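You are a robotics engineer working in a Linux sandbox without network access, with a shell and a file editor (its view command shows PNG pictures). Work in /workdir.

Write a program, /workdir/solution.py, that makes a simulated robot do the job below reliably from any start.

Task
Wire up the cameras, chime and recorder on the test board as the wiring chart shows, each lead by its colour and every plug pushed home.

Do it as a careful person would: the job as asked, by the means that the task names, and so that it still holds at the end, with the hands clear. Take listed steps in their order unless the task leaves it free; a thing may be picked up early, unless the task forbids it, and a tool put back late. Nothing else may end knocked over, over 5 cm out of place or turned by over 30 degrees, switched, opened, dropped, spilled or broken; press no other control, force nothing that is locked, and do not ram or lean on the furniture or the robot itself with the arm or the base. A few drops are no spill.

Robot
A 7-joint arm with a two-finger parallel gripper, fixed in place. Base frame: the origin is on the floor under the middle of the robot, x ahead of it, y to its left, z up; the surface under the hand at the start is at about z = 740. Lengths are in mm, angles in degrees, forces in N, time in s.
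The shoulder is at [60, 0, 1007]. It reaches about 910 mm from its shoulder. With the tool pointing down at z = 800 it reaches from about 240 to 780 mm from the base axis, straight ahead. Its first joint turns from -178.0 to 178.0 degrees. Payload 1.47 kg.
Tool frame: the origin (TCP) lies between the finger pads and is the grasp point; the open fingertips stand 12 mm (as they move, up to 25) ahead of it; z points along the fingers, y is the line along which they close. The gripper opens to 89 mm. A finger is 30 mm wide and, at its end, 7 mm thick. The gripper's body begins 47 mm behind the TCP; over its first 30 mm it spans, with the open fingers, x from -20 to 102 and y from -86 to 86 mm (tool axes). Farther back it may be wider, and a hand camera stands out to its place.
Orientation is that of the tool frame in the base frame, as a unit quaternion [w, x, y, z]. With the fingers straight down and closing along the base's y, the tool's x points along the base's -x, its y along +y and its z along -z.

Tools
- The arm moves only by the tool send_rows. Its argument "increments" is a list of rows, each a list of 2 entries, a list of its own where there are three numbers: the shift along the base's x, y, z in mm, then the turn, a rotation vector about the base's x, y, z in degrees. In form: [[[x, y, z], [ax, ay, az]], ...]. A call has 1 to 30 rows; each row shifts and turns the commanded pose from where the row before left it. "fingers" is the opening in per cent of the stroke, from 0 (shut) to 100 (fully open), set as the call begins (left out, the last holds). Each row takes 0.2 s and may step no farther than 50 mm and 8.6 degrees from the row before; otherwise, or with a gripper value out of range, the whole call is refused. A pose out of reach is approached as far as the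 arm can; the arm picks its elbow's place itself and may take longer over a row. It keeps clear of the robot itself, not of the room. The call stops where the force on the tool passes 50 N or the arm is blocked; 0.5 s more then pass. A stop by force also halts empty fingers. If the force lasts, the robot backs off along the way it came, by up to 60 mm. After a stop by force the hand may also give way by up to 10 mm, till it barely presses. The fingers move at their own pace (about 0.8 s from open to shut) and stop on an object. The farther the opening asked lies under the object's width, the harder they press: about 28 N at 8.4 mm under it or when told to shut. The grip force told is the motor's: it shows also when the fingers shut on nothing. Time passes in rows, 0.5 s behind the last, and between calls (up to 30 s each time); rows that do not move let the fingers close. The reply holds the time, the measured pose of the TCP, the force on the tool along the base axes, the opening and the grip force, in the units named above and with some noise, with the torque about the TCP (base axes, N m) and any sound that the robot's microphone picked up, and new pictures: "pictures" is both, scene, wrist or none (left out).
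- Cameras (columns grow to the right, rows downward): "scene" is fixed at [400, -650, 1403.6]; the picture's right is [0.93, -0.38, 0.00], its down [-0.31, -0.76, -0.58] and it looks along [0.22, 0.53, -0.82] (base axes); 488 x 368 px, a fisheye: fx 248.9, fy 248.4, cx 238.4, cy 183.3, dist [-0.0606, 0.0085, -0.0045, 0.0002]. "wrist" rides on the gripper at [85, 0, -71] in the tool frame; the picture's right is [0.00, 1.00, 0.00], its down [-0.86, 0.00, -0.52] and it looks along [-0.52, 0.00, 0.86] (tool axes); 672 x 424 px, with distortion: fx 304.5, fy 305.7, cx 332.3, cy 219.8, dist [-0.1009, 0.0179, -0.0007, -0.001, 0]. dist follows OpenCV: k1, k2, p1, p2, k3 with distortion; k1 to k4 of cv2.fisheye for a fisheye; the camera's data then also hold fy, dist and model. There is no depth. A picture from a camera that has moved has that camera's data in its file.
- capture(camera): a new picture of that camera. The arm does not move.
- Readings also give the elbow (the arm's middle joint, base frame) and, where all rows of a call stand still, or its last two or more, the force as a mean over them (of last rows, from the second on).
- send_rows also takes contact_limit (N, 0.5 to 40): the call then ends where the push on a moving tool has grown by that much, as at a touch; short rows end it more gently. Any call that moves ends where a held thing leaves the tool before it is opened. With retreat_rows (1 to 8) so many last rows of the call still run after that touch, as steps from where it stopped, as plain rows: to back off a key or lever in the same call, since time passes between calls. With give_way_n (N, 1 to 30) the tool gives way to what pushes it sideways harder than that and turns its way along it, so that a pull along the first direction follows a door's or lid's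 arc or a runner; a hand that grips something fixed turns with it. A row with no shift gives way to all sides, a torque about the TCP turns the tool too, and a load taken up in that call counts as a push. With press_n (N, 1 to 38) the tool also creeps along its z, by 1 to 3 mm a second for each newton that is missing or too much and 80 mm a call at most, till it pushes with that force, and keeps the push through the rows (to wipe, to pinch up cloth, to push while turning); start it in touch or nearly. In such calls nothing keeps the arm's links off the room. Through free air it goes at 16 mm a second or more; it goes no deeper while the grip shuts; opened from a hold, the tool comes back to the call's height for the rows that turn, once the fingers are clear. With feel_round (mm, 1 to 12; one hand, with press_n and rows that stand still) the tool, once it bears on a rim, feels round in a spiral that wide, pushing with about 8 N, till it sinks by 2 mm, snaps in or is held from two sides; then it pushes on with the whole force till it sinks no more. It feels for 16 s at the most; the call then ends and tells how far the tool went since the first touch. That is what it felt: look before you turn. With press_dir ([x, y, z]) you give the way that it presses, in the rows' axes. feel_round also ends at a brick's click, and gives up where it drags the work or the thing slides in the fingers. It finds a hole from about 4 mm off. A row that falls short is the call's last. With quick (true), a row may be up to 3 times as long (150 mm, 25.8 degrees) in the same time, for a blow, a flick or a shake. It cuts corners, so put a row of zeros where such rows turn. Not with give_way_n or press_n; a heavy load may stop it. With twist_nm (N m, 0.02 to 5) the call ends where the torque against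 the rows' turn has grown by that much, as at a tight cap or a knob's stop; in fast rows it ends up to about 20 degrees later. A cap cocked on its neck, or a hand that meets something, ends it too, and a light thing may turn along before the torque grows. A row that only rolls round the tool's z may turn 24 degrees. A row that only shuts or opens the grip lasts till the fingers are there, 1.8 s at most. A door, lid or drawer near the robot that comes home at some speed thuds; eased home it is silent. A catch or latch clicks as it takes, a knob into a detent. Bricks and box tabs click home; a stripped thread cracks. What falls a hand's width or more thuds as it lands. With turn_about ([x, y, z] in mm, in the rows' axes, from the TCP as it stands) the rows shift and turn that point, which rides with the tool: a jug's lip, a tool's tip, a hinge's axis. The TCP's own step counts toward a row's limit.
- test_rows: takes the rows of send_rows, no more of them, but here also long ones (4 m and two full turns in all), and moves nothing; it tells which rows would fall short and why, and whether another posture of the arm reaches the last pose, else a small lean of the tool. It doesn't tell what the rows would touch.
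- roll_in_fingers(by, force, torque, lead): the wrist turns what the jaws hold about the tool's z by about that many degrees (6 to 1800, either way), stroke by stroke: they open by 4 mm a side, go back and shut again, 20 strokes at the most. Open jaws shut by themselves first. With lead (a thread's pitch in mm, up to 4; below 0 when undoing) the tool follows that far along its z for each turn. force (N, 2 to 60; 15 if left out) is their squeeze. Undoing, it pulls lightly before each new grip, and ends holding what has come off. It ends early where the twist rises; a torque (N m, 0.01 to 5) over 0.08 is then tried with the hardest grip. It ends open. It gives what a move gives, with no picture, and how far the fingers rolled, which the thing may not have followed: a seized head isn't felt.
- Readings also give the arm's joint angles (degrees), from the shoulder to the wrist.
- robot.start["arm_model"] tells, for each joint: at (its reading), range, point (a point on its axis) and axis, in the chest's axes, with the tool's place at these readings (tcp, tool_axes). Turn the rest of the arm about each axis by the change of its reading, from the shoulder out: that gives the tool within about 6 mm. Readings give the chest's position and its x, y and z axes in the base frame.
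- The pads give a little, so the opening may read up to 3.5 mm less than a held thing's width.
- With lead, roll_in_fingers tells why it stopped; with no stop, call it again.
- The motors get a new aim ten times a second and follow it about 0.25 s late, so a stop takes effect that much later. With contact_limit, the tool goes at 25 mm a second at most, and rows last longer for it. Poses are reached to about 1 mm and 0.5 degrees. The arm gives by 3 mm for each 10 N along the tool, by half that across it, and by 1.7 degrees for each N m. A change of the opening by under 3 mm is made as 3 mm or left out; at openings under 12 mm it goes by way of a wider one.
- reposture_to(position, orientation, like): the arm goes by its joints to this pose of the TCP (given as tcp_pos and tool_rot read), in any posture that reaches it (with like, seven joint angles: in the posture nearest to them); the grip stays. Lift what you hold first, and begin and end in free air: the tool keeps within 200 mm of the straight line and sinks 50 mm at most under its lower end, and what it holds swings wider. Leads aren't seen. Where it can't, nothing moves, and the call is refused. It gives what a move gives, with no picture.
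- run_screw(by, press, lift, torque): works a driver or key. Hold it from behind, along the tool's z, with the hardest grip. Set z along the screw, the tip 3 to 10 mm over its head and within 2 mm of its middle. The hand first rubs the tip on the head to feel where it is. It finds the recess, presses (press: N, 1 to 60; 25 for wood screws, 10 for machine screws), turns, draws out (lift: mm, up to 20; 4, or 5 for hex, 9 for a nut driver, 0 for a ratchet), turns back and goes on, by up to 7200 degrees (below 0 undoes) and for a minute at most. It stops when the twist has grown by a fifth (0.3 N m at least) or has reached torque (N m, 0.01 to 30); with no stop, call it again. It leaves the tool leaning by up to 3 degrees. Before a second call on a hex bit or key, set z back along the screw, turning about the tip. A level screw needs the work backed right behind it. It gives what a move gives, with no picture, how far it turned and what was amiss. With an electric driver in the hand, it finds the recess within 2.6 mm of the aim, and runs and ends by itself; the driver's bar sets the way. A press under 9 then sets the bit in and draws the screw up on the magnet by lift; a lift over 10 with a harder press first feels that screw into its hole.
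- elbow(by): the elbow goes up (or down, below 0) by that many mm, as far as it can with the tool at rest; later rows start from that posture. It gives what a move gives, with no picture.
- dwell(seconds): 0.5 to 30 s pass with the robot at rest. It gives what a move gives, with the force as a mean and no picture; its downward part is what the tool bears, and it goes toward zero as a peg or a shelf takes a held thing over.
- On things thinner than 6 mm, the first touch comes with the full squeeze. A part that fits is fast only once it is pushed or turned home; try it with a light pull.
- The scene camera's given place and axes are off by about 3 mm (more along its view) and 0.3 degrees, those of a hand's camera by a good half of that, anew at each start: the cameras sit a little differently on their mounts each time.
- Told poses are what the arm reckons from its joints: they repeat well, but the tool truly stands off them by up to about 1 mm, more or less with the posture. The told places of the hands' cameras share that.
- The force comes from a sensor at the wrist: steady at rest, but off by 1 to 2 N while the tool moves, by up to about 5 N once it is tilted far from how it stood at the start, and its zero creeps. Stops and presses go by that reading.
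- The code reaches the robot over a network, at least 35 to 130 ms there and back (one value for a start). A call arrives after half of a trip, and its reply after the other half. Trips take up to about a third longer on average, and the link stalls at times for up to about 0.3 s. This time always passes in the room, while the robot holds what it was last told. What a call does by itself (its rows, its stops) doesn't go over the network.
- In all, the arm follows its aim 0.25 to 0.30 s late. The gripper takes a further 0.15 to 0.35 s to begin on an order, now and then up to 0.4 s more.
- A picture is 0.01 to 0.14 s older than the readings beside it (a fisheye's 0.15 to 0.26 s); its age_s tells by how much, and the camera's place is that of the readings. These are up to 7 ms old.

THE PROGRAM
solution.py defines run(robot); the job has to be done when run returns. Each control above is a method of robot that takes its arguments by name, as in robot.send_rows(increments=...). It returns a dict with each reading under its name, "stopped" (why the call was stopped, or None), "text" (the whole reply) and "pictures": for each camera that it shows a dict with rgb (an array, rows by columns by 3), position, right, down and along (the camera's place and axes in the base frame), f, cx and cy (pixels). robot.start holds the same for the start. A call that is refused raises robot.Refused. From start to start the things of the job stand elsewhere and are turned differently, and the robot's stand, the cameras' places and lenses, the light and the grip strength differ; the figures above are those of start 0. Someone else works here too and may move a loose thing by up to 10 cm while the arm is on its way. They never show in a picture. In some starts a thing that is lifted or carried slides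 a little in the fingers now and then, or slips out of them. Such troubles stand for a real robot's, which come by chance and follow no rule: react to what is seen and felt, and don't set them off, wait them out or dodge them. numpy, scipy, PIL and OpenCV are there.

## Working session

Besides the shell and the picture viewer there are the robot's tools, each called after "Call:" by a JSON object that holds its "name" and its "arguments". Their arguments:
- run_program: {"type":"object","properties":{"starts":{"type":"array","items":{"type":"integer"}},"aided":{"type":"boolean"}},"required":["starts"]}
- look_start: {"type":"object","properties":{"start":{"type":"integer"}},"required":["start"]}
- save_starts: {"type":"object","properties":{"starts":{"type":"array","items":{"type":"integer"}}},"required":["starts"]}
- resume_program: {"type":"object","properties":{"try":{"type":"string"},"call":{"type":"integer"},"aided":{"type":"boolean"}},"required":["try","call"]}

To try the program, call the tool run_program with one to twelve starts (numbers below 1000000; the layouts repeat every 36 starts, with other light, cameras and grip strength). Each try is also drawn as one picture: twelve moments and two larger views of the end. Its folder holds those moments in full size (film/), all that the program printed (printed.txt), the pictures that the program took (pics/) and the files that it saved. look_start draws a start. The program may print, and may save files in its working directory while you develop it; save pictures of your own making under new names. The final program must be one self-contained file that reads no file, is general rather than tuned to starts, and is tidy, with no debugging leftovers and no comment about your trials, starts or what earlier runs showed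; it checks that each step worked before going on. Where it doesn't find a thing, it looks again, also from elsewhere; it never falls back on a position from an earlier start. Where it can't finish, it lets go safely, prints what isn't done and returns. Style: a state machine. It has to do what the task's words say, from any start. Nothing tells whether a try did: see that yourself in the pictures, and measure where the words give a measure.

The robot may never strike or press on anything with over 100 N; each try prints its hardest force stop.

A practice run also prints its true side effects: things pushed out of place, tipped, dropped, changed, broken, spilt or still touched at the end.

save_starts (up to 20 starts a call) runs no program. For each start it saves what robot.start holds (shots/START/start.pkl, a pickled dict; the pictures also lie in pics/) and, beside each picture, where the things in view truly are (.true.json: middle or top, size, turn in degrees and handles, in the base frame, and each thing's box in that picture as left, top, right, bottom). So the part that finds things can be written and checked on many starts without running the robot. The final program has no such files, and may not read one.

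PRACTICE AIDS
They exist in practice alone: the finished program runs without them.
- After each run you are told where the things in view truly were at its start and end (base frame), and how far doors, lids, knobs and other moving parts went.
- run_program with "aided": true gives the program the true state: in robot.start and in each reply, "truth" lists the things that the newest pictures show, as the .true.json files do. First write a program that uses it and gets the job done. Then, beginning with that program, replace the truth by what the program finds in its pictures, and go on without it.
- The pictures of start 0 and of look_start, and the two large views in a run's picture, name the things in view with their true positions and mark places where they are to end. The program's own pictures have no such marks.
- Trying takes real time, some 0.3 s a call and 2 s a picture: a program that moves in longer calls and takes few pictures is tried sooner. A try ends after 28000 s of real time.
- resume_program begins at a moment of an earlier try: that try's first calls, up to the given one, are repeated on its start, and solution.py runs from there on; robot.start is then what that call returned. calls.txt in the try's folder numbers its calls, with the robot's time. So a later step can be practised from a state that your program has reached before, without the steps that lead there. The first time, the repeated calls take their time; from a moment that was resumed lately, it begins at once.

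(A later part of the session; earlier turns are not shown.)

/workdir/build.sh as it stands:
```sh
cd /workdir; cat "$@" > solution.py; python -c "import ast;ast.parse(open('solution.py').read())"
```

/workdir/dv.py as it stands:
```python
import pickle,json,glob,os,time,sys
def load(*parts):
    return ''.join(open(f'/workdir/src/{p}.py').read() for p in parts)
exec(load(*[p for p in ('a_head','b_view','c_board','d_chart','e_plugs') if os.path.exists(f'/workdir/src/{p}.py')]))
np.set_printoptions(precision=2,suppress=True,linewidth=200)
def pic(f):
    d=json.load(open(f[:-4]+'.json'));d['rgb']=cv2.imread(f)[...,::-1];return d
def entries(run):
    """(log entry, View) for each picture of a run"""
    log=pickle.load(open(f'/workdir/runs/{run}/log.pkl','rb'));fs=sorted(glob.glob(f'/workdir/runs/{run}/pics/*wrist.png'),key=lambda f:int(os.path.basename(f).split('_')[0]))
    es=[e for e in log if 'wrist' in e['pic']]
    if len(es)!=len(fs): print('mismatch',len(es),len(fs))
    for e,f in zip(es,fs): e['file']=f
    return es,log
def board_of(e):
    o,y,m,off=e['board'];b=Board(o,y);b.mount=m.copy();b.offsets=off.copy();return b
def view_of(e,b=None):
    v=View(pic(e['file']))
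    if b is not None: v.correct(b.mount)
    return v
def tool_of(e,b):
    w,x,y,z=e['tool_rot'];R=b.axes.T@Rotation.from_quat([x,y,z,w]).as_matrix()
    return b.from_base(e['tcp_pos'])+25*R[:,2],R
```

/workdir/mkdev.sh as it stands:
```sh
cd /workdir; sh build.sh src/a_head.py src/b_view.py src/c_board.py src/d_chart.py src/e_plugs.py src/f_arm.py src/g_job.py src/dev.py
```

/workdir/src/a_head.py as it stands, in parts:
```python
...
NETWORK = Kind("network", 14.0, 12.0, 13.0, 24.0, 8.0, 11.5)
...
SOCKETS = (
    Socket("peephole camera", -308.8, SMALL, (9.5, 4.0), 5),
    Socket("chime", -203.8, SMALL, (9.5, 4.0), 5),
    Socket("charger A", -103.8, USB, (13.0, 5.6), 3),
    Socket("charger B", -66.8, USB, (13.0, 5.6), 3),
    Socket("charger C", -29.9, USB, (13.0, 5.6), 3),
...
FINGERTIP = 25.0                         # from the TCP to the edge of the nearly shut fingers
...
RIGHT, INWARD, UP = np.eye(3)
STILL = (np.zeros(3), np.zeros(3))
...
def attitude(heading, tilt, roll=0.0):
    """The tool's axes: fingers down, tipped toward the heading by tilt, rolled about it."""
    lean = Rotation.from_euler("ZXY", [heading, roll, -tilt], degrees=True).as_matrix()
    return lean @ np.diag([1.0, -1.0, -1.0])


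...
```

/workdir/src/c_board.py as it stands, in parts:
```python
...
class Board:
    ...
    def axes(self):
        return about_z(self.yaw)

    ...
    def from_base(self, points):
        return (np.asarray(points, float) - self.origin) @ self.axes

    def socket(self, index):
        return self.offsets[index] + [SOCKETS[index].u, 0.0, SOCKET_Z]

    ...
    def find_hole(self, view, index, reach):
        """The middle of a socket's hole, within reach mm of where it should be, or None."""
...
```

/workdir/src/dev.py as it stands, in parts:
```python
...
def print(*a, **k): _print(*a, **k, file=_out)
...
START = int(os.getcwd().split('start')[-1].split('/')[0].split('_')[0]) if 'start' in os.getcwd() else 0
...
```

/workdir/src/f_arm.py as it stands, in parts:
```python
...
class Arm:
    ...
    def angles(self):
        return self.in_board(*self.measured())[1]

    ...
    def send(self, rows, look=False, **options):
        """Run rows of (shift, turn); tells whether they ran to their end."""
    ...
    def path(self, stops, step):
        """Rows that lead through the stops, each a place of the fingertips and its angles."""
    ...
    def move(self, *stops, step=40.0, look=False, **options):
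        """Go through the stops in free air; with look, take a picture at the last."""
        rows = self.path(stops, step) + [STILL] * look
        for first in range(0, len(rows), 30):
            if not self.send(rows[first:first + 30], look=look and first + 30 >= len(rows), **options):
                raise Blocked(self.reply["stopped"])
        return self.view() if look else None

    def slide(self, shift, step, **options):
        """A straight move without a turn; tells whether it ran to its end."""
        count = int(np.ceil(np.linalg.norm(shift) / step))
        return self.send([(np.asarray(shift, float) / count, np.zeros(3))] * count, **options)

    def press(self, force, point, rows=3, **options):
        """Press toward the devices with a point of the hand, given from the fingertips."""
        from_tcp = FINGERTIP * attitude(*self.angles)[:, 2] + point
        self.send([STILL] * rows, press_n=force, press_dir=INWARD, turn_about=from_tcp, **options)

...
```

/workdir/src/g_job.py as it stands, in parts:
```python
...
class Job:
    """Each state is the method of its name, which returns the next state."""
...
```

```bash
cd /workdir && grep -A32 "== brace -> SURVEY blue" runs/017_start0/dev.txt | sed -E 's/np.float64//g; s/; the commanded.*//' | cut -c1-170; python - <<'E'
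import pickle,numpy as np
np.set_printoptions(precision=2,suppress=True,linewidth=200)
log=pickle.load(open('runs/017_start0/log.pkl','rb'))
for n in (46,49,52): print([e for e in log if e['n']==n][0]['text'].split('\n')[-3:])
last=None
for e in log:
    if 'board' in e and (last is None or np.abs(e['board'][0]-last).max()>0.01):
        last=e['board'][0]; print(e['n'],e['tag'][0],e['board'][0],round(e['board'][1],2),e['board'][2],e['board'][3][[6,9]].ravel())
E
```

```text
== brace -> SURVEY blue s9 gap=None plug=('network', [167.8, -77.3], (180.0), (0.95)) tilt=12 cpu1.2
#80 t218 survey:692 F[-205.3, -119.8, 70.2] A[360.0, 12.1, -0.3] w27.9 f[0, 0, 0] j[100, 17, 61, 111] PIC
#81 t221 survey:692 F[35.4, -119.8, 70.0] A[0.0, 11.9, 0.1] w27.9 f[0, 0, 0] j[125, 9, 45, 91] PIC
#82 t223 survey:692 F[244.3, -120.3, 69.6] A[0.0, 12.0, 0.1] w27.9 f[0, 0, 0] j[123, 14, 40, 63] PIC
#83 t229 survey:692 F[235.1, -119.8, 69.9] A[180.0, 12.1, -0.0] w27.9 f[0, 0, 0] j[113, 26, 57, -132] PIC
#84 t231 survey:692 F[19.4, -120.1, 70.1] A[180.0, 12.0, -0.1] w27.9 f[0, 0, 0] j[126, 25, 46, -108] PIC
#85 t233 survey:692 F[-225.3, -120.8, 70.1] A[180.0, 12.0, -0.1] w27.9 f[0, 0, -1] j[113, 30, 45, -84] PIC
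== survey -> READ_CHART blue s9 gap=None plug=('network', [167.8, -77.3], (180.0), (0.95)) tilt=12 cpu0.5
== read_chart -> SEARCH blue s9 gap=None plug=('network', [167.8, -77.3], (180.0), (0.95)) tilt=12 cpu0.0
#86 t235 sweep:738 F[-266.5, -125.5, 170.2] A[179.9, 12.1, -0.1] w27.9 f[0, 0, 0] j[104, 23, 58, -73] PIC
#87 t241 sweep:738 F[-136.2, -125.9, 169.9] A[179.9, 12.1, -0.1] w27.9 f[0, 0, 0] j[116, 19, 57, -84] PIC
#88 t248 sweep:738 F[-6.9, -125.5, 169.7] A[179.9, 12.1, -0.1] w27.9 f[0, 0, 0] j[120, 16, 59, -97] PIC
#89 t260 sweep:738 F[36.9, -125.3, 169.4] A[359.9, 12.2, -0.0] w27.9 f[0, 0, -1] j[119, -11, 61, 104] PIC
#90 t268 sweep:738 F[167.3, -125.4, 169.9] A[360.0, 12.1, -0.1] w27.9 f[0, 0, 0] j[120, -11, 57, 88] PIC
#91 t274 sweep:738 F[282.0, -125.4, 169.8] A[360.0, 12.1, -0.1] w27.9 f[0, 0, 0] j[114, -3, 54, 69] PIC
== search -> SEARCH blue s9 gap=None plug=('network', [167.8, -77.3], (180.0), (0.95)) tilt=12 cpu31.9
== search -> HOVER blue s9 gap=None plug=('network', [240.8, -119.3], (162.4), (0.77)) tilt=12 cpu0.0
#92 t284 hover:765 F[300.8, -138.4, 60.0] A[162.4, 12.0, 0.1] w27.9 f[0, 0, 0] j[112, 30, 54, -125] PIC
== hover -> GRASP blue s9 gap=None plug=('network', [241.7, -120.4], (162.4), (0.73)) tilt=12 cpu1.2
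#94 t287 grasp:805 F[247.1, -122.5, 10.8] A[162.4, 12.1, 0.1] w27.9 f[0, 0, 0] j[116, 36, 47, -124]
#95 t289 grasp:806 F[246.9, -122.2, 3.1] A[162.4, 12.1, 0.1] w27.9 f[0, 0, 0] j[116, 36, 46, -124] row 6: LIM
#96 t290 grasp:810 F[247.0, -122.2, 3.3] A[162.4, 12.1, 0.1] w14.4 f[1, 0, 0] j[116, 36, 46, -124]
#97 t292 grasp:816 F[246.3, -122.0, 49.0] A[162.3, 12.0, -0.1] w14.4 f[0, 0, 0] j[116, 31, 51, -121]
== grasp -> INSERT blue s9 gap=None plug=('network', [241.7, -120.4], (162.4), (0.73)) tilt=12 cpu0.0
#98 t294 insert:829 F[323.3, -99.9, 45.7] A[90.1, 12.1, -0.0] w14.4 f[0, 0, -1] j[116, 43, 38, -60]
#99 t298 insert:830 F[323.0, -45.3, 35.5] A[90.1, 12.0, 0.1] w14.4 f[0, 0, 0] j[104, 44, 42, -56] row 14: LIM
Stopped in INSERT: stopped in row 14: the force on the tool changed by as much as was asked
#100 t299 recover:898 F[322.8, -69.8, 35.8] A[90.1, 12.0, 0.1] w14.4 f[0, 0, 0] j[109, 44, 40, -59]
#101 t301 recover:900 F[323.0, -69.9, 61.1] A[90.1, 12.1, -0.0] w14.4 f[0, -1, 0] j[109, 42, 42, -57]
== recover -> LAY_DOWN blue s9 gap=None plug=('network', [241.7, -120.4], (162.4), (0.73)) tilt=12 cpu0.0
#102 t304 lay_down:885 F[167.2, -117.9, 22.0] A[162.0, 12.1, 0.0] w14.4 f[0, 0, -1] j[123, 34, 43, -115]
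#103 t307 lay_down:886 F[168.4, -117.6, 3.4] A[162.0, 12.1, 0.0] w14.4 f[0, 0, 0] j[123, 37, 41, -118] row 12: LIM
#104 t308 let_go:642 F[167.1, -117.8, 3.4] A[161.9, 12.1, 0.0] w27.2 f[0, 0, 0] j[123, 37, 41, -118]
['chest position: [0.0, -0.1, 1007.0]', 'chest axes: [[1.0, 0.0001, 0.0], [-0.0001, 1.0, 0.0], [0.0, 0.0, 1.0]]', 'stopped in row 3: it sank and bears again, or is held from two sides; the commanded pose is now the measured one']
['chest position: [0.0, -0.1, 1007.0]', 'chest axes: [[1.0, 0.0001, 0.0], [-0.0001, 1.0, 0.0], [0.0, 0.0, 1.0]]', 'stopped in row 3: it sank and bears again, or is held from two sides; the commanded pose is now the measured one']
['chest position: [0.0, -0.1, 1007.0]', 'chest axes: [[1.0, 0.0001, 0.0], [-0.0001, 1.0, 0.0], [0.0, 0.0, 1.0]]', 'stopped in row 3: it sank and bears again, or is held from two sides; the commanded pose is now the measured one']
1 find_board:660 [  0.   0. 748.] 0.0 [0. 0. 0. 0. 0. 0.] [0. 0. 0. 0. 0. 0.]
2 look_over:648 [430.41 448.74 748.  ] -44.5 [0. 0. 0. 0. 0. 0.] [0. 0. 0. 0. 0. 0.]
3 brace:674 [429.43 449.75 748.  ] -44.89 [0. 0. 0. 0. 0. 0.] [0. 0. 0. 0. 0. 0.]
10 brace:674 [438.46 458.82 748.  ] -44.89 [0. 0. 0. 0. 0. 0.] [0. 0. 0. 0. 0. 0.]
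25 survey:692 [438.7  459.   748.01] -45.46 [0. 0. 0. 0. 0. 0.] [0. 0. 0. 0. 0. 0.]
31 read_chart:703 [439.26 458.41 747.99] -45.03 [ 0.7  -1.15  0.28 -0.02 -0.15 -0.01] [ 0.04  0.03  0.13 -0.05  0.01  0.  ]
63 look_over:648 [438.19 457.8  747.97] -45.21 [ 0.7  -1.15  0.28 -0.02 -0.15 -0.01] [0. 0. 0. 0. 0. 0.]
64 brace:674 [436.37 457.58 747.97] -45.21 [ 0.7  -1.15  0.28 -0.02 -0.15 -0.01] [0. 0. 0. 0. 0. 0.]
69 brace:674 [438.21 459.41 747.97] -45.21 [ 0.7  -1.15  0.28 -0.02 -0.15 -0.01] [0. 0. 0. 0. 0. 0.]
80 survey:692 [438.94 459.87 747.97] -45.43 [ 0.7  -1.15  0.28 -0.02 -0.15 -0.01] [0. 0. 0. 0. 0. 0.]
86 sweep:738 [439.18 458.66 747.98] -45.03 [ 0.71 -1.14  0.35 -0.02 -0.16  0.  ] [ 0.04 -0.02 -0.01 -0.    0.06  0.05]
108 hover:765 [439.23 458.68 747.96] -45.02 [ 0.72 -1.14  0.29 -0.02 -0.17 -0.  ] [ 0.05 -0.02 -0.01  0.13  0.06  0.05]
140 hover:765 [439.22 458.64 747.94] -45.03 [ 0.69 -1.16  0.33 -0.03 -0.17  0.01] [ 0.05  0.01 -0.    0.09  0.04  0.07]
156 hover:765 [439.19 458.59 747.96] -45.03 [ 0.71 -1.14  0.39 -0.02 -0.18  0.01] [ 0.03  0.02 -0.02  0.06  0.02  0.13]
172 hover:765 [439.18 458.6  747.97] -45.03 [ 0.71 -1.14  0.39 -0.02 -0.18  0.  ] [ 0.03  0.01 -0.03  0.05  0.03  0.15]
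188 hover:765 [439.22 458.57 747.98] -45.04 [ 0.7  -1.14  0.4  -0.03 -0.18  0.01] [ 0.07  0.03 -0.06  0.01  0.01  0.19]
220 sweep:738 [439.22 458.6  747.98] -45.03 [ 0.68 -1.13  0.33 -0.03 -0.18  0.01] [ 0.09 -0.02 -0.05  0.02  0.04  0.19]
354 hover:765 [439.18 458.55 747.95] -45.01 [ 0.7  -1.19  0.31 -0.06 -0.17  0.01] [ 0.09 -0.01 -0.01  0.03  0.03  0.11]
```

```bash
cd /workdir && ls runs/017_start0/pics | head -40 | tr '\n' ' '; cat mk.py; cat > sh.py <<'E'
"""sh.py RUN n n n ... : montage of the wrist pictures of these call numbers"""
import sys,subprocess
from dv import *
run=sys.argv[1];es,log=entries(run);d={e['n']:e['file'] for e in es}
cols=int(os.environ.get('C',2));sc=os.environ.get('S','1');crop=os.environ.get('X','')
subprocess.run(['python','mk.py','tmp/a.png',str(cols),sc]+[d[int(n)]+(('@'+crop) if crop else '') for n in sys.argv[2:]])
E
python sh.py 017_start0 38 60 61 92
```

```text
000_scene.json 000_scene.png 000_wrist.json 000_wrist.png 001_wrist.json 001_wrist.png 003_wrist.json 003_wrist.png 032_wrist.json 032_wrist.png 033_wrist.json 033_wrist.png 035_wrist.json 035_wrist.png 036_wrist.json 036_wrist.png 037_wrist.json 037_wrist.png 039_wrist.json 039_wrist.png 040_wrist.json 040_wrist.png 041_wrist.json 041_wrist.png 043_wrist.json 043_wrist.png 045_wrist.json 045_wrist.png 046_wrist.json 046_wrist.png 048_wrist.json 048_wrist.png 050_wrist.json 050_wrist.png 052_wrist.json 052_wrist.png 054_wrist.json 054_wrist.png 081_wrist.json 081_wrist.png import sys,cv2,numpy as np
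# usage: mk.py out cols scale files...
out,cols,sc=sys.argv[1],int(sys.argv[2]),float(sys.argv[3])
ims=[]
for f in sys.argv[4:]:
    crop=None
    if '@' in f: f,c=f.split('@'); crop=list(map(int,c.split(',')))
    im=cv2.imread(f)
    if crop: im=im[crop[1]:crop[3],crop[0]:crop[2]]
    im=cv2.resize(im,None,fx=sc,fy=sc,interpolation=cv2.INTER_CUBIC if sc>1 else cv2.INTER_AREA)
    cv2.putText(im,f.split('/')[-1][:-4][:14],(3,14),0,0.5,(0,255,0),1)
    ims.append(im)
h=max(i.shape[0] for i in ims);w=max(i.shape[1] for i in ims)
ims=[cv2.copyMakeBorder(i,0,h-i.shape[0],0,w-i.shape[1],0) for i in ims]
while len(ims)%cols: ims.append(ims[0]*0)
cv2.imwrite(out,np.vstack([np.hstack(ims[i:i+cols]) for i in range(0,len(ims),cols)]))
```

View /workdir/tmp/a.png

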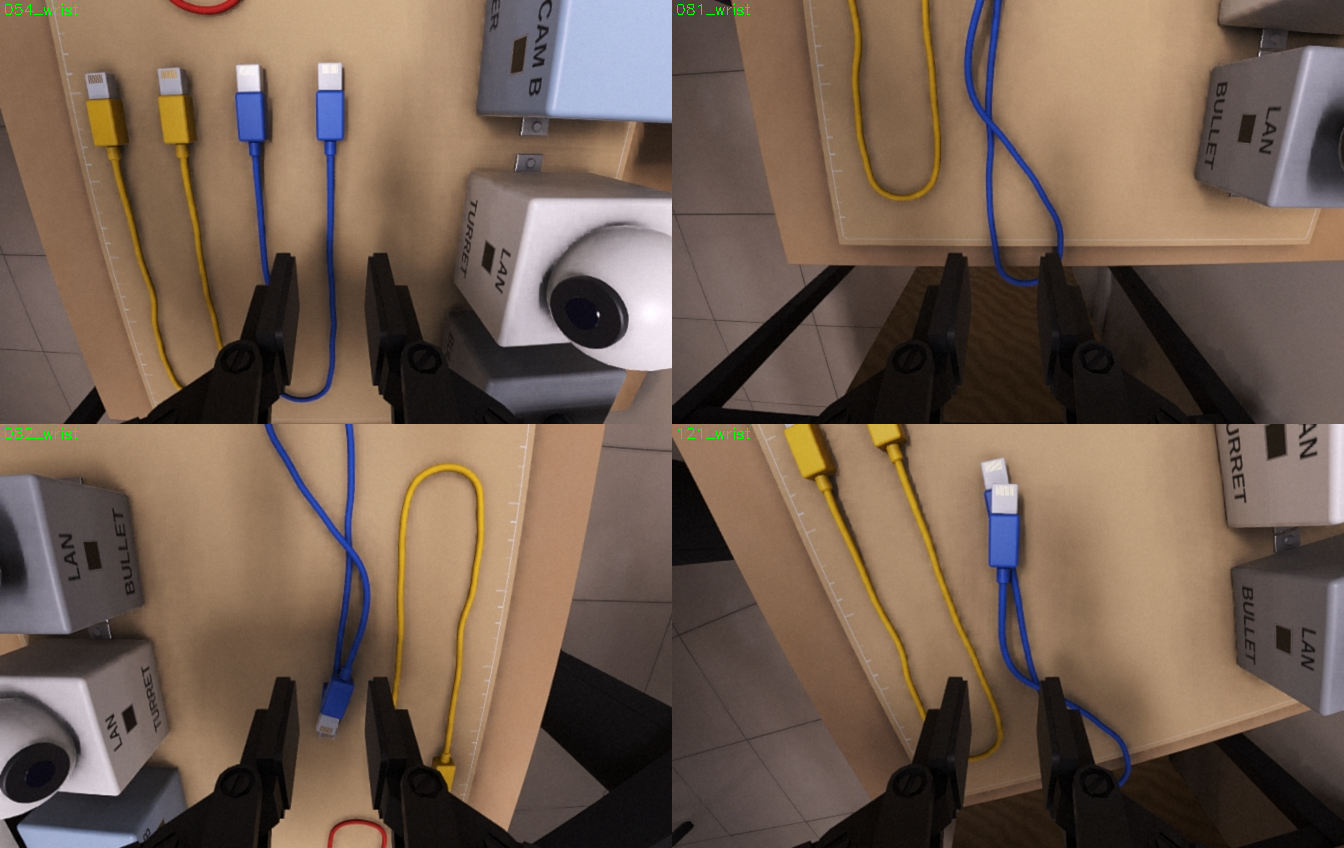

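```bash
cd /workdir && cat > ps.py <<'E'
"""push statistics of a batch"""
import sys,glob
from dv import *
for d in sorted(glob.glob(f'/workdir/runs/{sys.argv[1]}_*'),key=lambda d:int(d.split('start')[-1])):
    log=pickle.load(open(d+'/log.pkl','rb'));out=[];cur=None
    for e in log:
        tags=[t.split(':')[0] for t in e['tag']]
        if 'tcp_pos' not in e or 'board' not in e: continue
        b=board_of(e)
        if tags[:1]==['grasp'] and e['kw'].get('contact_limit')==3:
            F,R=tool_of(e,b);t=np.degrees(np.arccos(-R[2,2]));T=F[2]-15*np.sin(np.radians(t))
            out.append(f" s{e['lead'][1]}"+(f"(T{T:.1f})" if abs(T)>1 else '')+':')
        if 'push' in tags and ('press_n' in e['kw'] or e['kw'].get('contact_limit',0)>12):
            out.append('+' if 'snap' in e['text'] else '-')
    print(os.path.basename(d)[4:].ljust(9),''.join(out))
E
python ps.py 017
```

```text
start0     s9:--- s9: s9: s9: s9: s9: s6: s6: s6:+ s3:+ s0:+ s4:+ s5:+ s8(T9.7): s8(T9.7): s8(T9.7): s8(T9.8): s8(T9.8): s8(T9.8): s7(T11.1): s7(T10.6): s7(T9.2): s7:+ s2:+ s1:+
start2     s3:+ s0:+ s9:+ s6:+ s4:+ s5:+ s2:+ s1:+ s8(T1.9): s8:+ s7:+
start3     s9(T-1.5):+ s6(T-1.3):+ s3(T-1.4):+ s0(T-1.1):+ s4(T-1.2):+ s5(T-1.2):+ s8(T1.3): s8(T3.8): s8:+ s7(T3.2): s7:+ s2:+ s1:+
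start4     s9:+ s6:+ s3:+ s0:-+ s4:+ s5:+ s8(T3.2): s8(T2.3): s8:+ s7:+ s2:+ s1:+
start10    s9:+ s6:+ s3:+ s0:+ s4:+ s5:+ s8(T3.3): s8(T2.0):+ s7:+ s2:+ s1:-+
start16    s9(T1.1):+ s6:+ s3(T2.1):+ s0(T1.5):+ s4(T1.0):+ s5:-+ s8(T3.7): s8:- s8:-+ s7:+ s2:+ s1:+
start22    s3:+ s0:+ s9:+ s6:+ s4:+ s5:+ s8(T2.7): s8(T2.2): s8(T3.2): s8:- s8:+ s7(T9.3): s7(T5.7): s7(T2.7): s7: s7:+ s2:+ s1:+ s8(T3.3):
start24    s9:+ s6:+ s3:+ s0:+ s4:+ s5:+ s8(T2.8): s8(T3.9): s8:+ s7:+ s2:+ s1:+
start25    s9:+ s6:+ s3:+ s0:+ s4:+ s5:+ s8(T2.4): s8:+ s7:+ s2:+ s1:+
start32    s9(T-1.3):+ s6:+ s3:+ s0:-+ s4:+ s5:+ s2:+ s1:+ s8(T2.1): s8:+ s7:+
start34    s3:+ s0:+ s9:+ s6:+ s4:+ s5:+ s2:+ s1:+ s8(T3.0): s8(T3.1): s8:+ s7:+
start35    s9:+ s6:+ s3:+ s0:+ s4:+ s5:+ s8(T2.5): s8:+ s7:+ s2:+ s1:+
```

```bash
cd /workdir && cat > t25.py <<'E'
from dv import *
for run,ns in (('017_start0',None),('017_start16',None),('017_start32',None)):
    es,log=entries(run)
    for e in es:
        if e['tag'][0].startswith('resight'):
            b=board_of(e);v=view_of(e,b)
            r={i:b.find_hole(v,i,12) for i in range(10)}
            print(run,e['n'],{i:(b.from_base(h)-b.socket(i)).round(1).tolist() for i,h in r.items() if h is not None})
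E
python t25.py | cut -c1-200 | head -30
```

```text
Traceback (most recent call last):
  File "/workdir/t25.py", line 5, in <module>
    if e['tag'][0].startswith('resight'):
       ~~~~~~~~^^^
IndexError: list index out of range
```

```bash
cd /workdir && sed -i "s/if e\['tag'\]\[0\]/if e['tag'] and e['tag'][0]/" t25.py && python t25.py | cut -c1-200 | head -30; grep -h -E "press:|insert:83[58]" runs/017_start{4,10,16,32,22}/dev.txt | grep -B0 -A3 -E "press.*sank" | grep -v snap | grep -E "^#.*press.*(row 3)" | cut -c1-160 | head -20
```

```text
017_start0 60 {9: [-0.3, 0.0, -5.3]}
017_start0 61 {8: [-3.6, 0.0, -4.9], 9: [-0.6, 0.0, -5.5]}
017_start0 106 {9: [0.2, 0.0, 0.0]}
017_start0 107 {8: [0.2, 0.0, -0.1], 9: [0.2, 0.0, -0.0]}
017_start0 122 {9: [0.1, -0.0, -0.0]}
017_start0 123 {8: [-0.4, -0.0, -0.2], 9: [-0.3, -0.0, -0.2]}
017_start0 138 {9: [-0.1, -0.0, -0.1]}
017_start0 139 {8: [-0.1, -0.0, -0.5], 9: [0.1, 0.0, -0.5]}
017_start0 154 {9: [-0.2, 0.0, 0.2]}
017_start0 155 {8: [0.1, -0.0, 0.0], 9: [0.0, 0.0, 0.0]}
017_start0 170 {9: [-0.1, -0.0, 0.3]}
017_start0 171 {8: [0.0, 0.0, 0.5], 9: [-0.1, 0.0, 0.6]}
017_start0 186 {5: [0.1, -0.0, 0.1], 6: [0.1, -0.0, 0.0], 7: [0.0, 0.0, 0.1], 8: [-0.1, -0.0, 0.0]}
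017_start0 187 {4: [0.4, -0.0, -0.1], 5: [0.3, 0.0, -0.0], 6: [0.3, -0.0, -0.1], 7: [0.3, -0.0, 0.0]}
017_start0 202 {5: [-0.0, -0.0, -0.3], 6: [0.0, 0.0, -0.3], 7: [-0.1, -0.0, -0.2], 8: [-0.3, 0.0, -0.2]}
017_start0 203 {4: [-0.1, -0.0, -0.3], 5: [-0.0, 0.0, -0.3], 6: [-0.0, 0.0, -0.3], 7: [-0.1, 0.0, -0.3]}
017_start0 218 {7: [-0.1, 0.0, -0.0], 8: [-0.1, -0.0, -0.2]}
017_start0 219 {4: [-0.1, 0.0, -0.1], 5: [-0.1, 0.0, -0.1], 7: [-0.1, 0.0, -0.1]}
017_start0 352 {7: [0.2, -0.0, -0.4], 8: [0.3, 0.0, -0.4]}
017_start0 353 {7: [0.1, 0.0, 0.0]}
017_start16 140 {8: [-0.6, -0.0, -0.6]}
017_start16 141 {7: [0.4, -0.0, -1.0], 8: [0.0, -0.0, -1.5]}
017_start16 159 {}
017_start16 160 {}
017_start32 191 {8: [-0.3, -0.0, 0.3]}
017_start32 192 {7: [-0.0, 0.0, 0.0], 8: [-0.3, -0.0, 0.2]}
#150 t417 press:540 F[233.5, -22.6, 30.8] A[89.8, 10.5, 0.0] w14.0 f[0, 0, 0] j[78, 57, 58, -42] the tool went since the first touch: [4.1, 5.2, -3.9] row 3: it
```

```bash
cd /workdir && cat > lg.sh <<'E'
# lg.sh run from to : log lines between two call numbers
awk -v a=$2 -v b=$3 '/^#/{n=substr($1,2)+0} n>=a&&n<=b' /workdir/runs/$1/dev.txt | sed -E 's/np.float64//g; s/; the commanded.*//; s/ j\[[^]]*\]//; s/ cpu.*//; s/the tool went since the first touch:/went/; s/it sank and.*/sank/; s/ +/ /g' | cut -c1-150
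E
for r in 3 22; do grep -n -B4 -A3 -E "passed|50 N|over the limit|force limit" runs/017_start$r/dev.txt | cut -c1-200| head -12; done; grep -E "^#" runs/017_start3/dev.txt | grep -v -E "LIM|PIC|snap" | grep row | cut -c1-220;  grep -E "^#" runs/017_start22/dev.txt | grep -v -E "LIM|PIC|snap" | grep row | cut -c1-220
```

```text
167-#130 t377 hover:765 F[286.0, -115.5, 58.8] A[179.6, 11.8, 0.2] w27.2 f[0, 0, 0] j[74, 39, 76, -144] PIC
168-== hover -> GRASP yellow s8 gap=-0.6 plug=('network', [212.7, -112.7], np.float64(177.1), np.float64(0.78)) tilt=12 cpu1.2
169-#132 t380 grasp:805 F[218.4, -112.8, 10.8] A[177.2, 11.9, 0.1] w27.2 f[-1, 0, 1] j[88, 41, 65, -141]
170-#133 t381 grasp:806 F[218.9, -111.7, 6.9] A[177.2, 11.9, 0.1] w26.8 f[-1, 1, 2] j[88, 42, 65, -141] row 5: LIM; the commanded pose now lies on the row's line, as far along as the tool got
171:#134 t383 grasp:810 F[217.3, -112.4, 10.1] A[176.8, 12.1, -0.1] w14.8 f[-1, 0, 1] j[88, 42, 65, -141] stops so far: 1, the hardest at 50 N row 1: the force on the tool passed its limit at 50 N (th
172:#135 t384 grasp:816 F[217.2, -112.4, 54.5] A[177.2, 11.9, 0.3] w14.8 f[-1, 0, -1] j[87, 40, 70, -139] stops so far: 1, the hardest at 50 N
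173-== grasp -> LAY_DOWN yellow s8 gap=-0.6 plug=('network', [212.7, -112.7], np.float64(177.1), np.float64(0.78)) tilt=12 cpu0.0
174:#136 t386 lay_down:885 F[193.0, -154.5, 23.5] A[177.2, 12.4, -0.5] w14.8 f[-4, 5, 0] j[103, 41, 60, -143] stops so far: 1, the hardest at 50 N
175:#137 t388 lay_down:886 F[191.3, -152.4, 11.1] A[177.4, 12.4, -0.9] w14.8 f[-2, 2, 0] j[103, 42, 59, -144] stops so far: 1, the hardest at 50 N row 9: LIM; the commanded pose now lies on the row's 
176:#138 t390 let_go:642 F[192.4, -154.3, 10.2] A[177.4, 12.4, -0.4] w27.5 f[0, 0, 0] j[103, 42, 59, -144] stops so far: 1, the hardest at 50 N
177:#139 t391 lay_down:888 F[192.0, -154.7, 65.1] A[177.3, 11.8, -0.0] w27.5 f[0, 0, 0] j[102, 38, 65, -140] stops so far: 1, the hardest at 50 N
178-== lay_down -> RESIGHT yellow s8 gap=-0.6 plug=('network', [212.7, -112.7], np.float64(177.1), np.float64(0.78)) tilt=12 cpu0.1
202-#159 t426 hover:765 F[322.6, -117.3, 59.6] A[178.3, 12.0, 0.4] w27.9 f[1, 0, 1] j[62, 54, 85, -141] PIC
203-== hover -> GRASP yellow s8 gap=-0.9 plug=('network', [250.0, -114.9], np.float64(171.3), np.float64(0.82)) tilt=12 cpu1.1
204-#161 t428 grasp:805 F[255.7, -115.4, 11.5] A[171.4, 12.0, 0.1] w27.9 f[1, 0, 1] j[79, 59, 75, -136]
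205-#162 t430 grasp:806 F[256.0, -115.9, 2.8] A[171.4, 12.0, 0.1] w27.9 f[1, 0, 1] j[79, 59, 74, -136] row 6: LIM; the commanded pose now lies on the row's line, as far along as the tool got
206:#163 t432 grasp:810 F[256.3, -113.9, 5.3] A[171.6, 12.0, -0.4] w14.1 f[1, 0, 1] j[80, 59, 74, -137] stops so far: 1, the hardest at 50 N row 1: the force on the tool passed its limit at 50 N (the 
207:#164 t433 grasp:816 F[256.1, -114.1, 50.5] A[171.1, 12.2, -0.2] w16.5 f[1, 0, 1] j[78, 57, 78, -134] stops so far: 1, the hardest at 50 N
208-== grasp -> INSERT yellow s8 gap=-0.9 plug=('network', [250.0, -114.9], np.float64(171.3), np.float64(0.82)) tilt=12 cpu0.0
209:#165 t436 insert:829 F[233.9, -100.2, 45.2] A[89.9, 11.9, 0.3] w16.5 f[1, 0, 0] j[96, 70, 62, -59] stops so far: 1, the hardest at 50 N
210:#166 t439 insert:830 F[233.4, -33.3, 34.8] A[90.1, 11.9, 0.3] w16.5 f[1, 0, 1] j[77, 70, 65, -51] stops so far: 1, the hardest at 50 N
211:#167 t458 press:540 F[239.5, -14.2, 36.7] A[90.1, 11.3, 1.2] w16.5 f[0, -6, 1] j[68, 69, 68, -47] the tool went since the first touch: [3.9, -3.6, 1.2] stops so far: 1, the hardest at 50 N
212:#168 t459 insert:835 F[239.0, -38.8, 38.6] A[89.9, 12.7, -0.9] w16.5 f[1, 0, 0] j[80, 70, 64, -52] stops so far: 1, the hardest at 50 N
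213-== insert -> RECOVER yellow s8 gap=-0.9 plug=('network', [250.0, -114.9], np.float64(171.3), np.float64(0.82)) tilt=12 cpu0.1
#134 t383 grasp:810 F[217.3, -112.4, 10.1] A[176.8, 12.1, -0.1] w14.8 f[-1, 0, 1] j[88, 42, 65, -141] stops so far: 1, the hardest at 50 N row 1: the force on the tool passed its limit at 50 N (the readings are from afte
#163 t432 grasp:810 F[256.3, -113.9, 5.3] A[171.6, 12.0, -0.4] w14.1 f[1, 0, 1] j[80, 59, 74, -137] stops so far: 1, the hardest at 50 N row 1: the force on the tool passed its limit at 50 N (the readings are from after 
```

```bash
cd /workdir && for r in 3 22; do grep -E "hover:|== hover -> GRASP yellow" runs/017_start$r/dev.txt | grep -B1 "GRASP yellow" | grep -E "^#" | awk '{print $1}' | tr -d '#' | tr '\n' ' '; echo; done; python - <<'E'
from dv import *
import subprocess
fs=[]
for run in ('017_start3','017_start22'):
    es,log=entries(run)
    hv=[e for e in es if e['tag'] and e['tag'][0].startswith('hover') and e['lead'][0]=='yellow']
    fs+=[e['file']+'@130,0,560,330' for e in hv[:6]]
subprocess.run(['python','mk.py','tmp/a.png','4','0.8']+fs)
E
```

```text
118 130 142 154 166 
123 135 147 159 174 186 199 213 226 237 280 
```

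View /workdir/tmp/a.png

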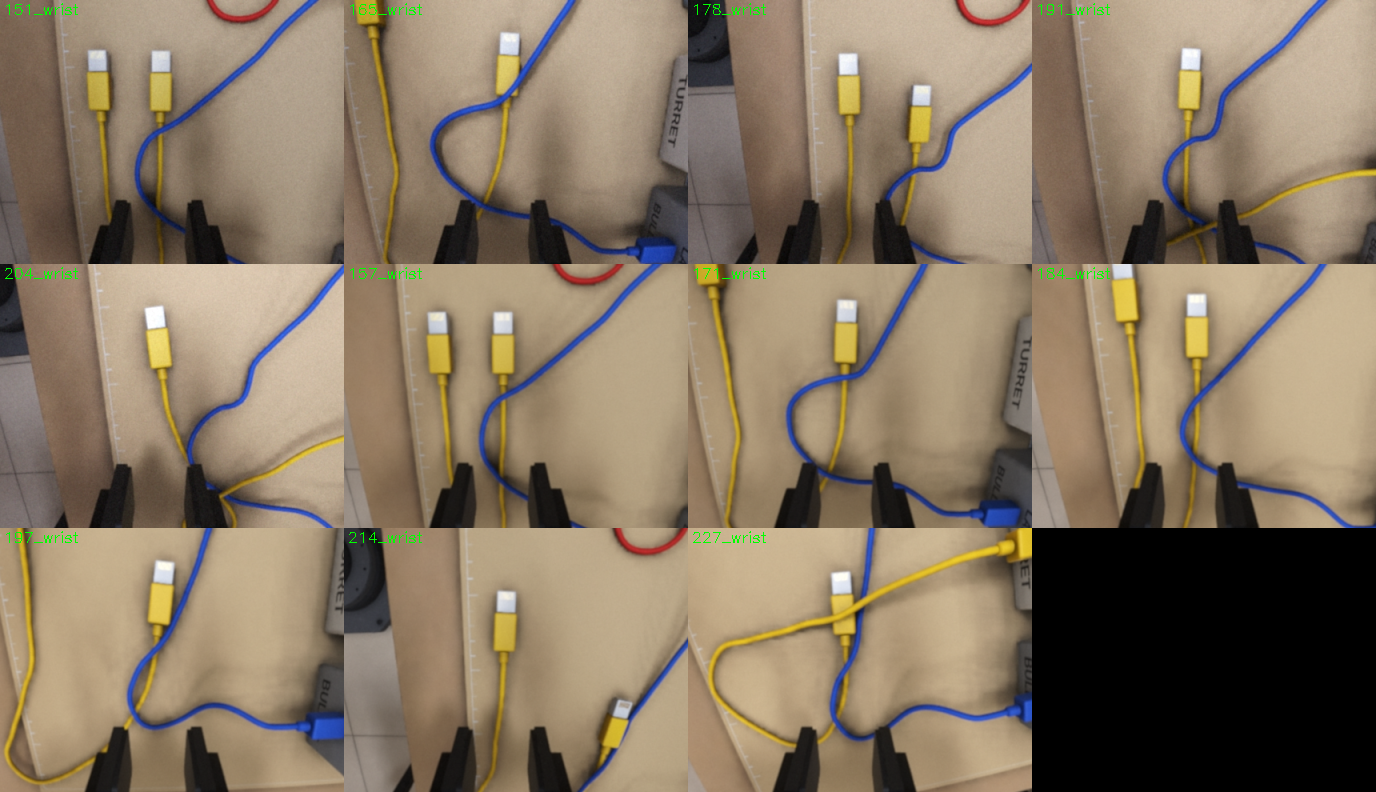

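```bash
cd /workdir
cat > src/variants.py <<'E'
ORDERS = {
 0: [('blue',0,6),('blue',0,9),('yellow',0,7),('yellow',0,8)],
 1: [('blue',0,6),('blue',0,9),('yellow',0,8),('yellow',0,7)],
 2: [('blue',0,9),('blue',0,6),('yellow',0,8),('yellow',0,7)],   # with dressing
 3: [('blue',1,9),('blue',0,6),('yellow',0,8),('yellow',0,7)],
 4: [('yellow',0,7),('yellow',0,8),('blue',0,6),('blue',0,9)],
 5: [('blue',1,6),('blue',0,9),('yellow',0,7),('yellow',0,8)],
}
STARTS = [0, 2, 4, 10, 16, 32, 36, 38, 40, 52, 68, 46]
IDX = STARTS.index(START); ORDER, PUSH = IDX % 6, (IDX + IDX // 6) % 3
print('VARIANT order', ORDER, 'push', PUSH); _print('order', ORDER, 'push', PUSH)
class DevJob(Job):
    def step(self):
        return next((s for s in ORDERS[ORDER] if s[2] not in self.wired and self.grasps[s[2]] < 2), None)
    def wanted(self, colour):
        return [i for i in Job.wanted(self, colour) if self.grasps[i] < 2]
    def choose(self, colours):
        rest = [c for c in colours if c not in ('blue', 'yellow')]
        s = self.step()
        if rest or s is None or not self.loose[s[0]]: return Job.choose(self, rest or colours)
        ps = sorted([p for p in self.loose[s[0]] if p.score > 0.78] or self.loose[s[0]], key=lambda p: -p.middle[1])
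        return s[0], ps[min(s[1], len(ps) - 1)]
    def socket_for(self, plug):
        s = self.step()
        if plug.kind is NETWORK and s and s[0] == self.colour: return s[2]
        return Job.socket_for(self, plug)
    def insert(self):
        if ORDER == 2 and self.socket == 6:
            self.arm.move(([-10, -75, 45], (135, self.hold.tilt)), step=25)
        return Job.insert(self)
    def push(self, attempt):
        arm = self.arm
        if attempt: return Job.push(self, attempt)
        arm.heard = ""
        tip = (self.hold.behind + SOCKETS[self.socket].kind.nose) * INWARD
        about = lambda: FINGERTIP * attitude(*arm.angles)[:, 2] + tip
        arm.press(11, tip, feel_round=3)
        for force in (20, 24, 27):
            if "snap" in arm.heard: break
            if PUSH == 0:
                arm.press(force, tip, rows=4)
                for _ in range(2):
                    if "snap" in arm.heard: break
                    side = self.board.axes.T @ arm.reply["wrist_force"] * [1, 0, 1]
                    turn = (self.hold.tilt - arm.angles[1]) * RIGHT
                    arm.send([(0.125 * side, turn / 2)] * 2 + [STILL] * 3, press_n=force, press_dir=INWARD, turn_about=about())
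            elif PUSH == 1:
                arm.slide(24 * INWARD, 2, contact_limit=force + 2, give_way_n=2.5, turn_about=about())
            else:
                arm.press(force, tip, rows=8, give_way_n=2.5)
        if not arm.reply["stopped"]: arm.press(1, tip, rows=3)
        return "snap" in arm.heard
E
sh mkdev.sh
```

```text
(no output)
```

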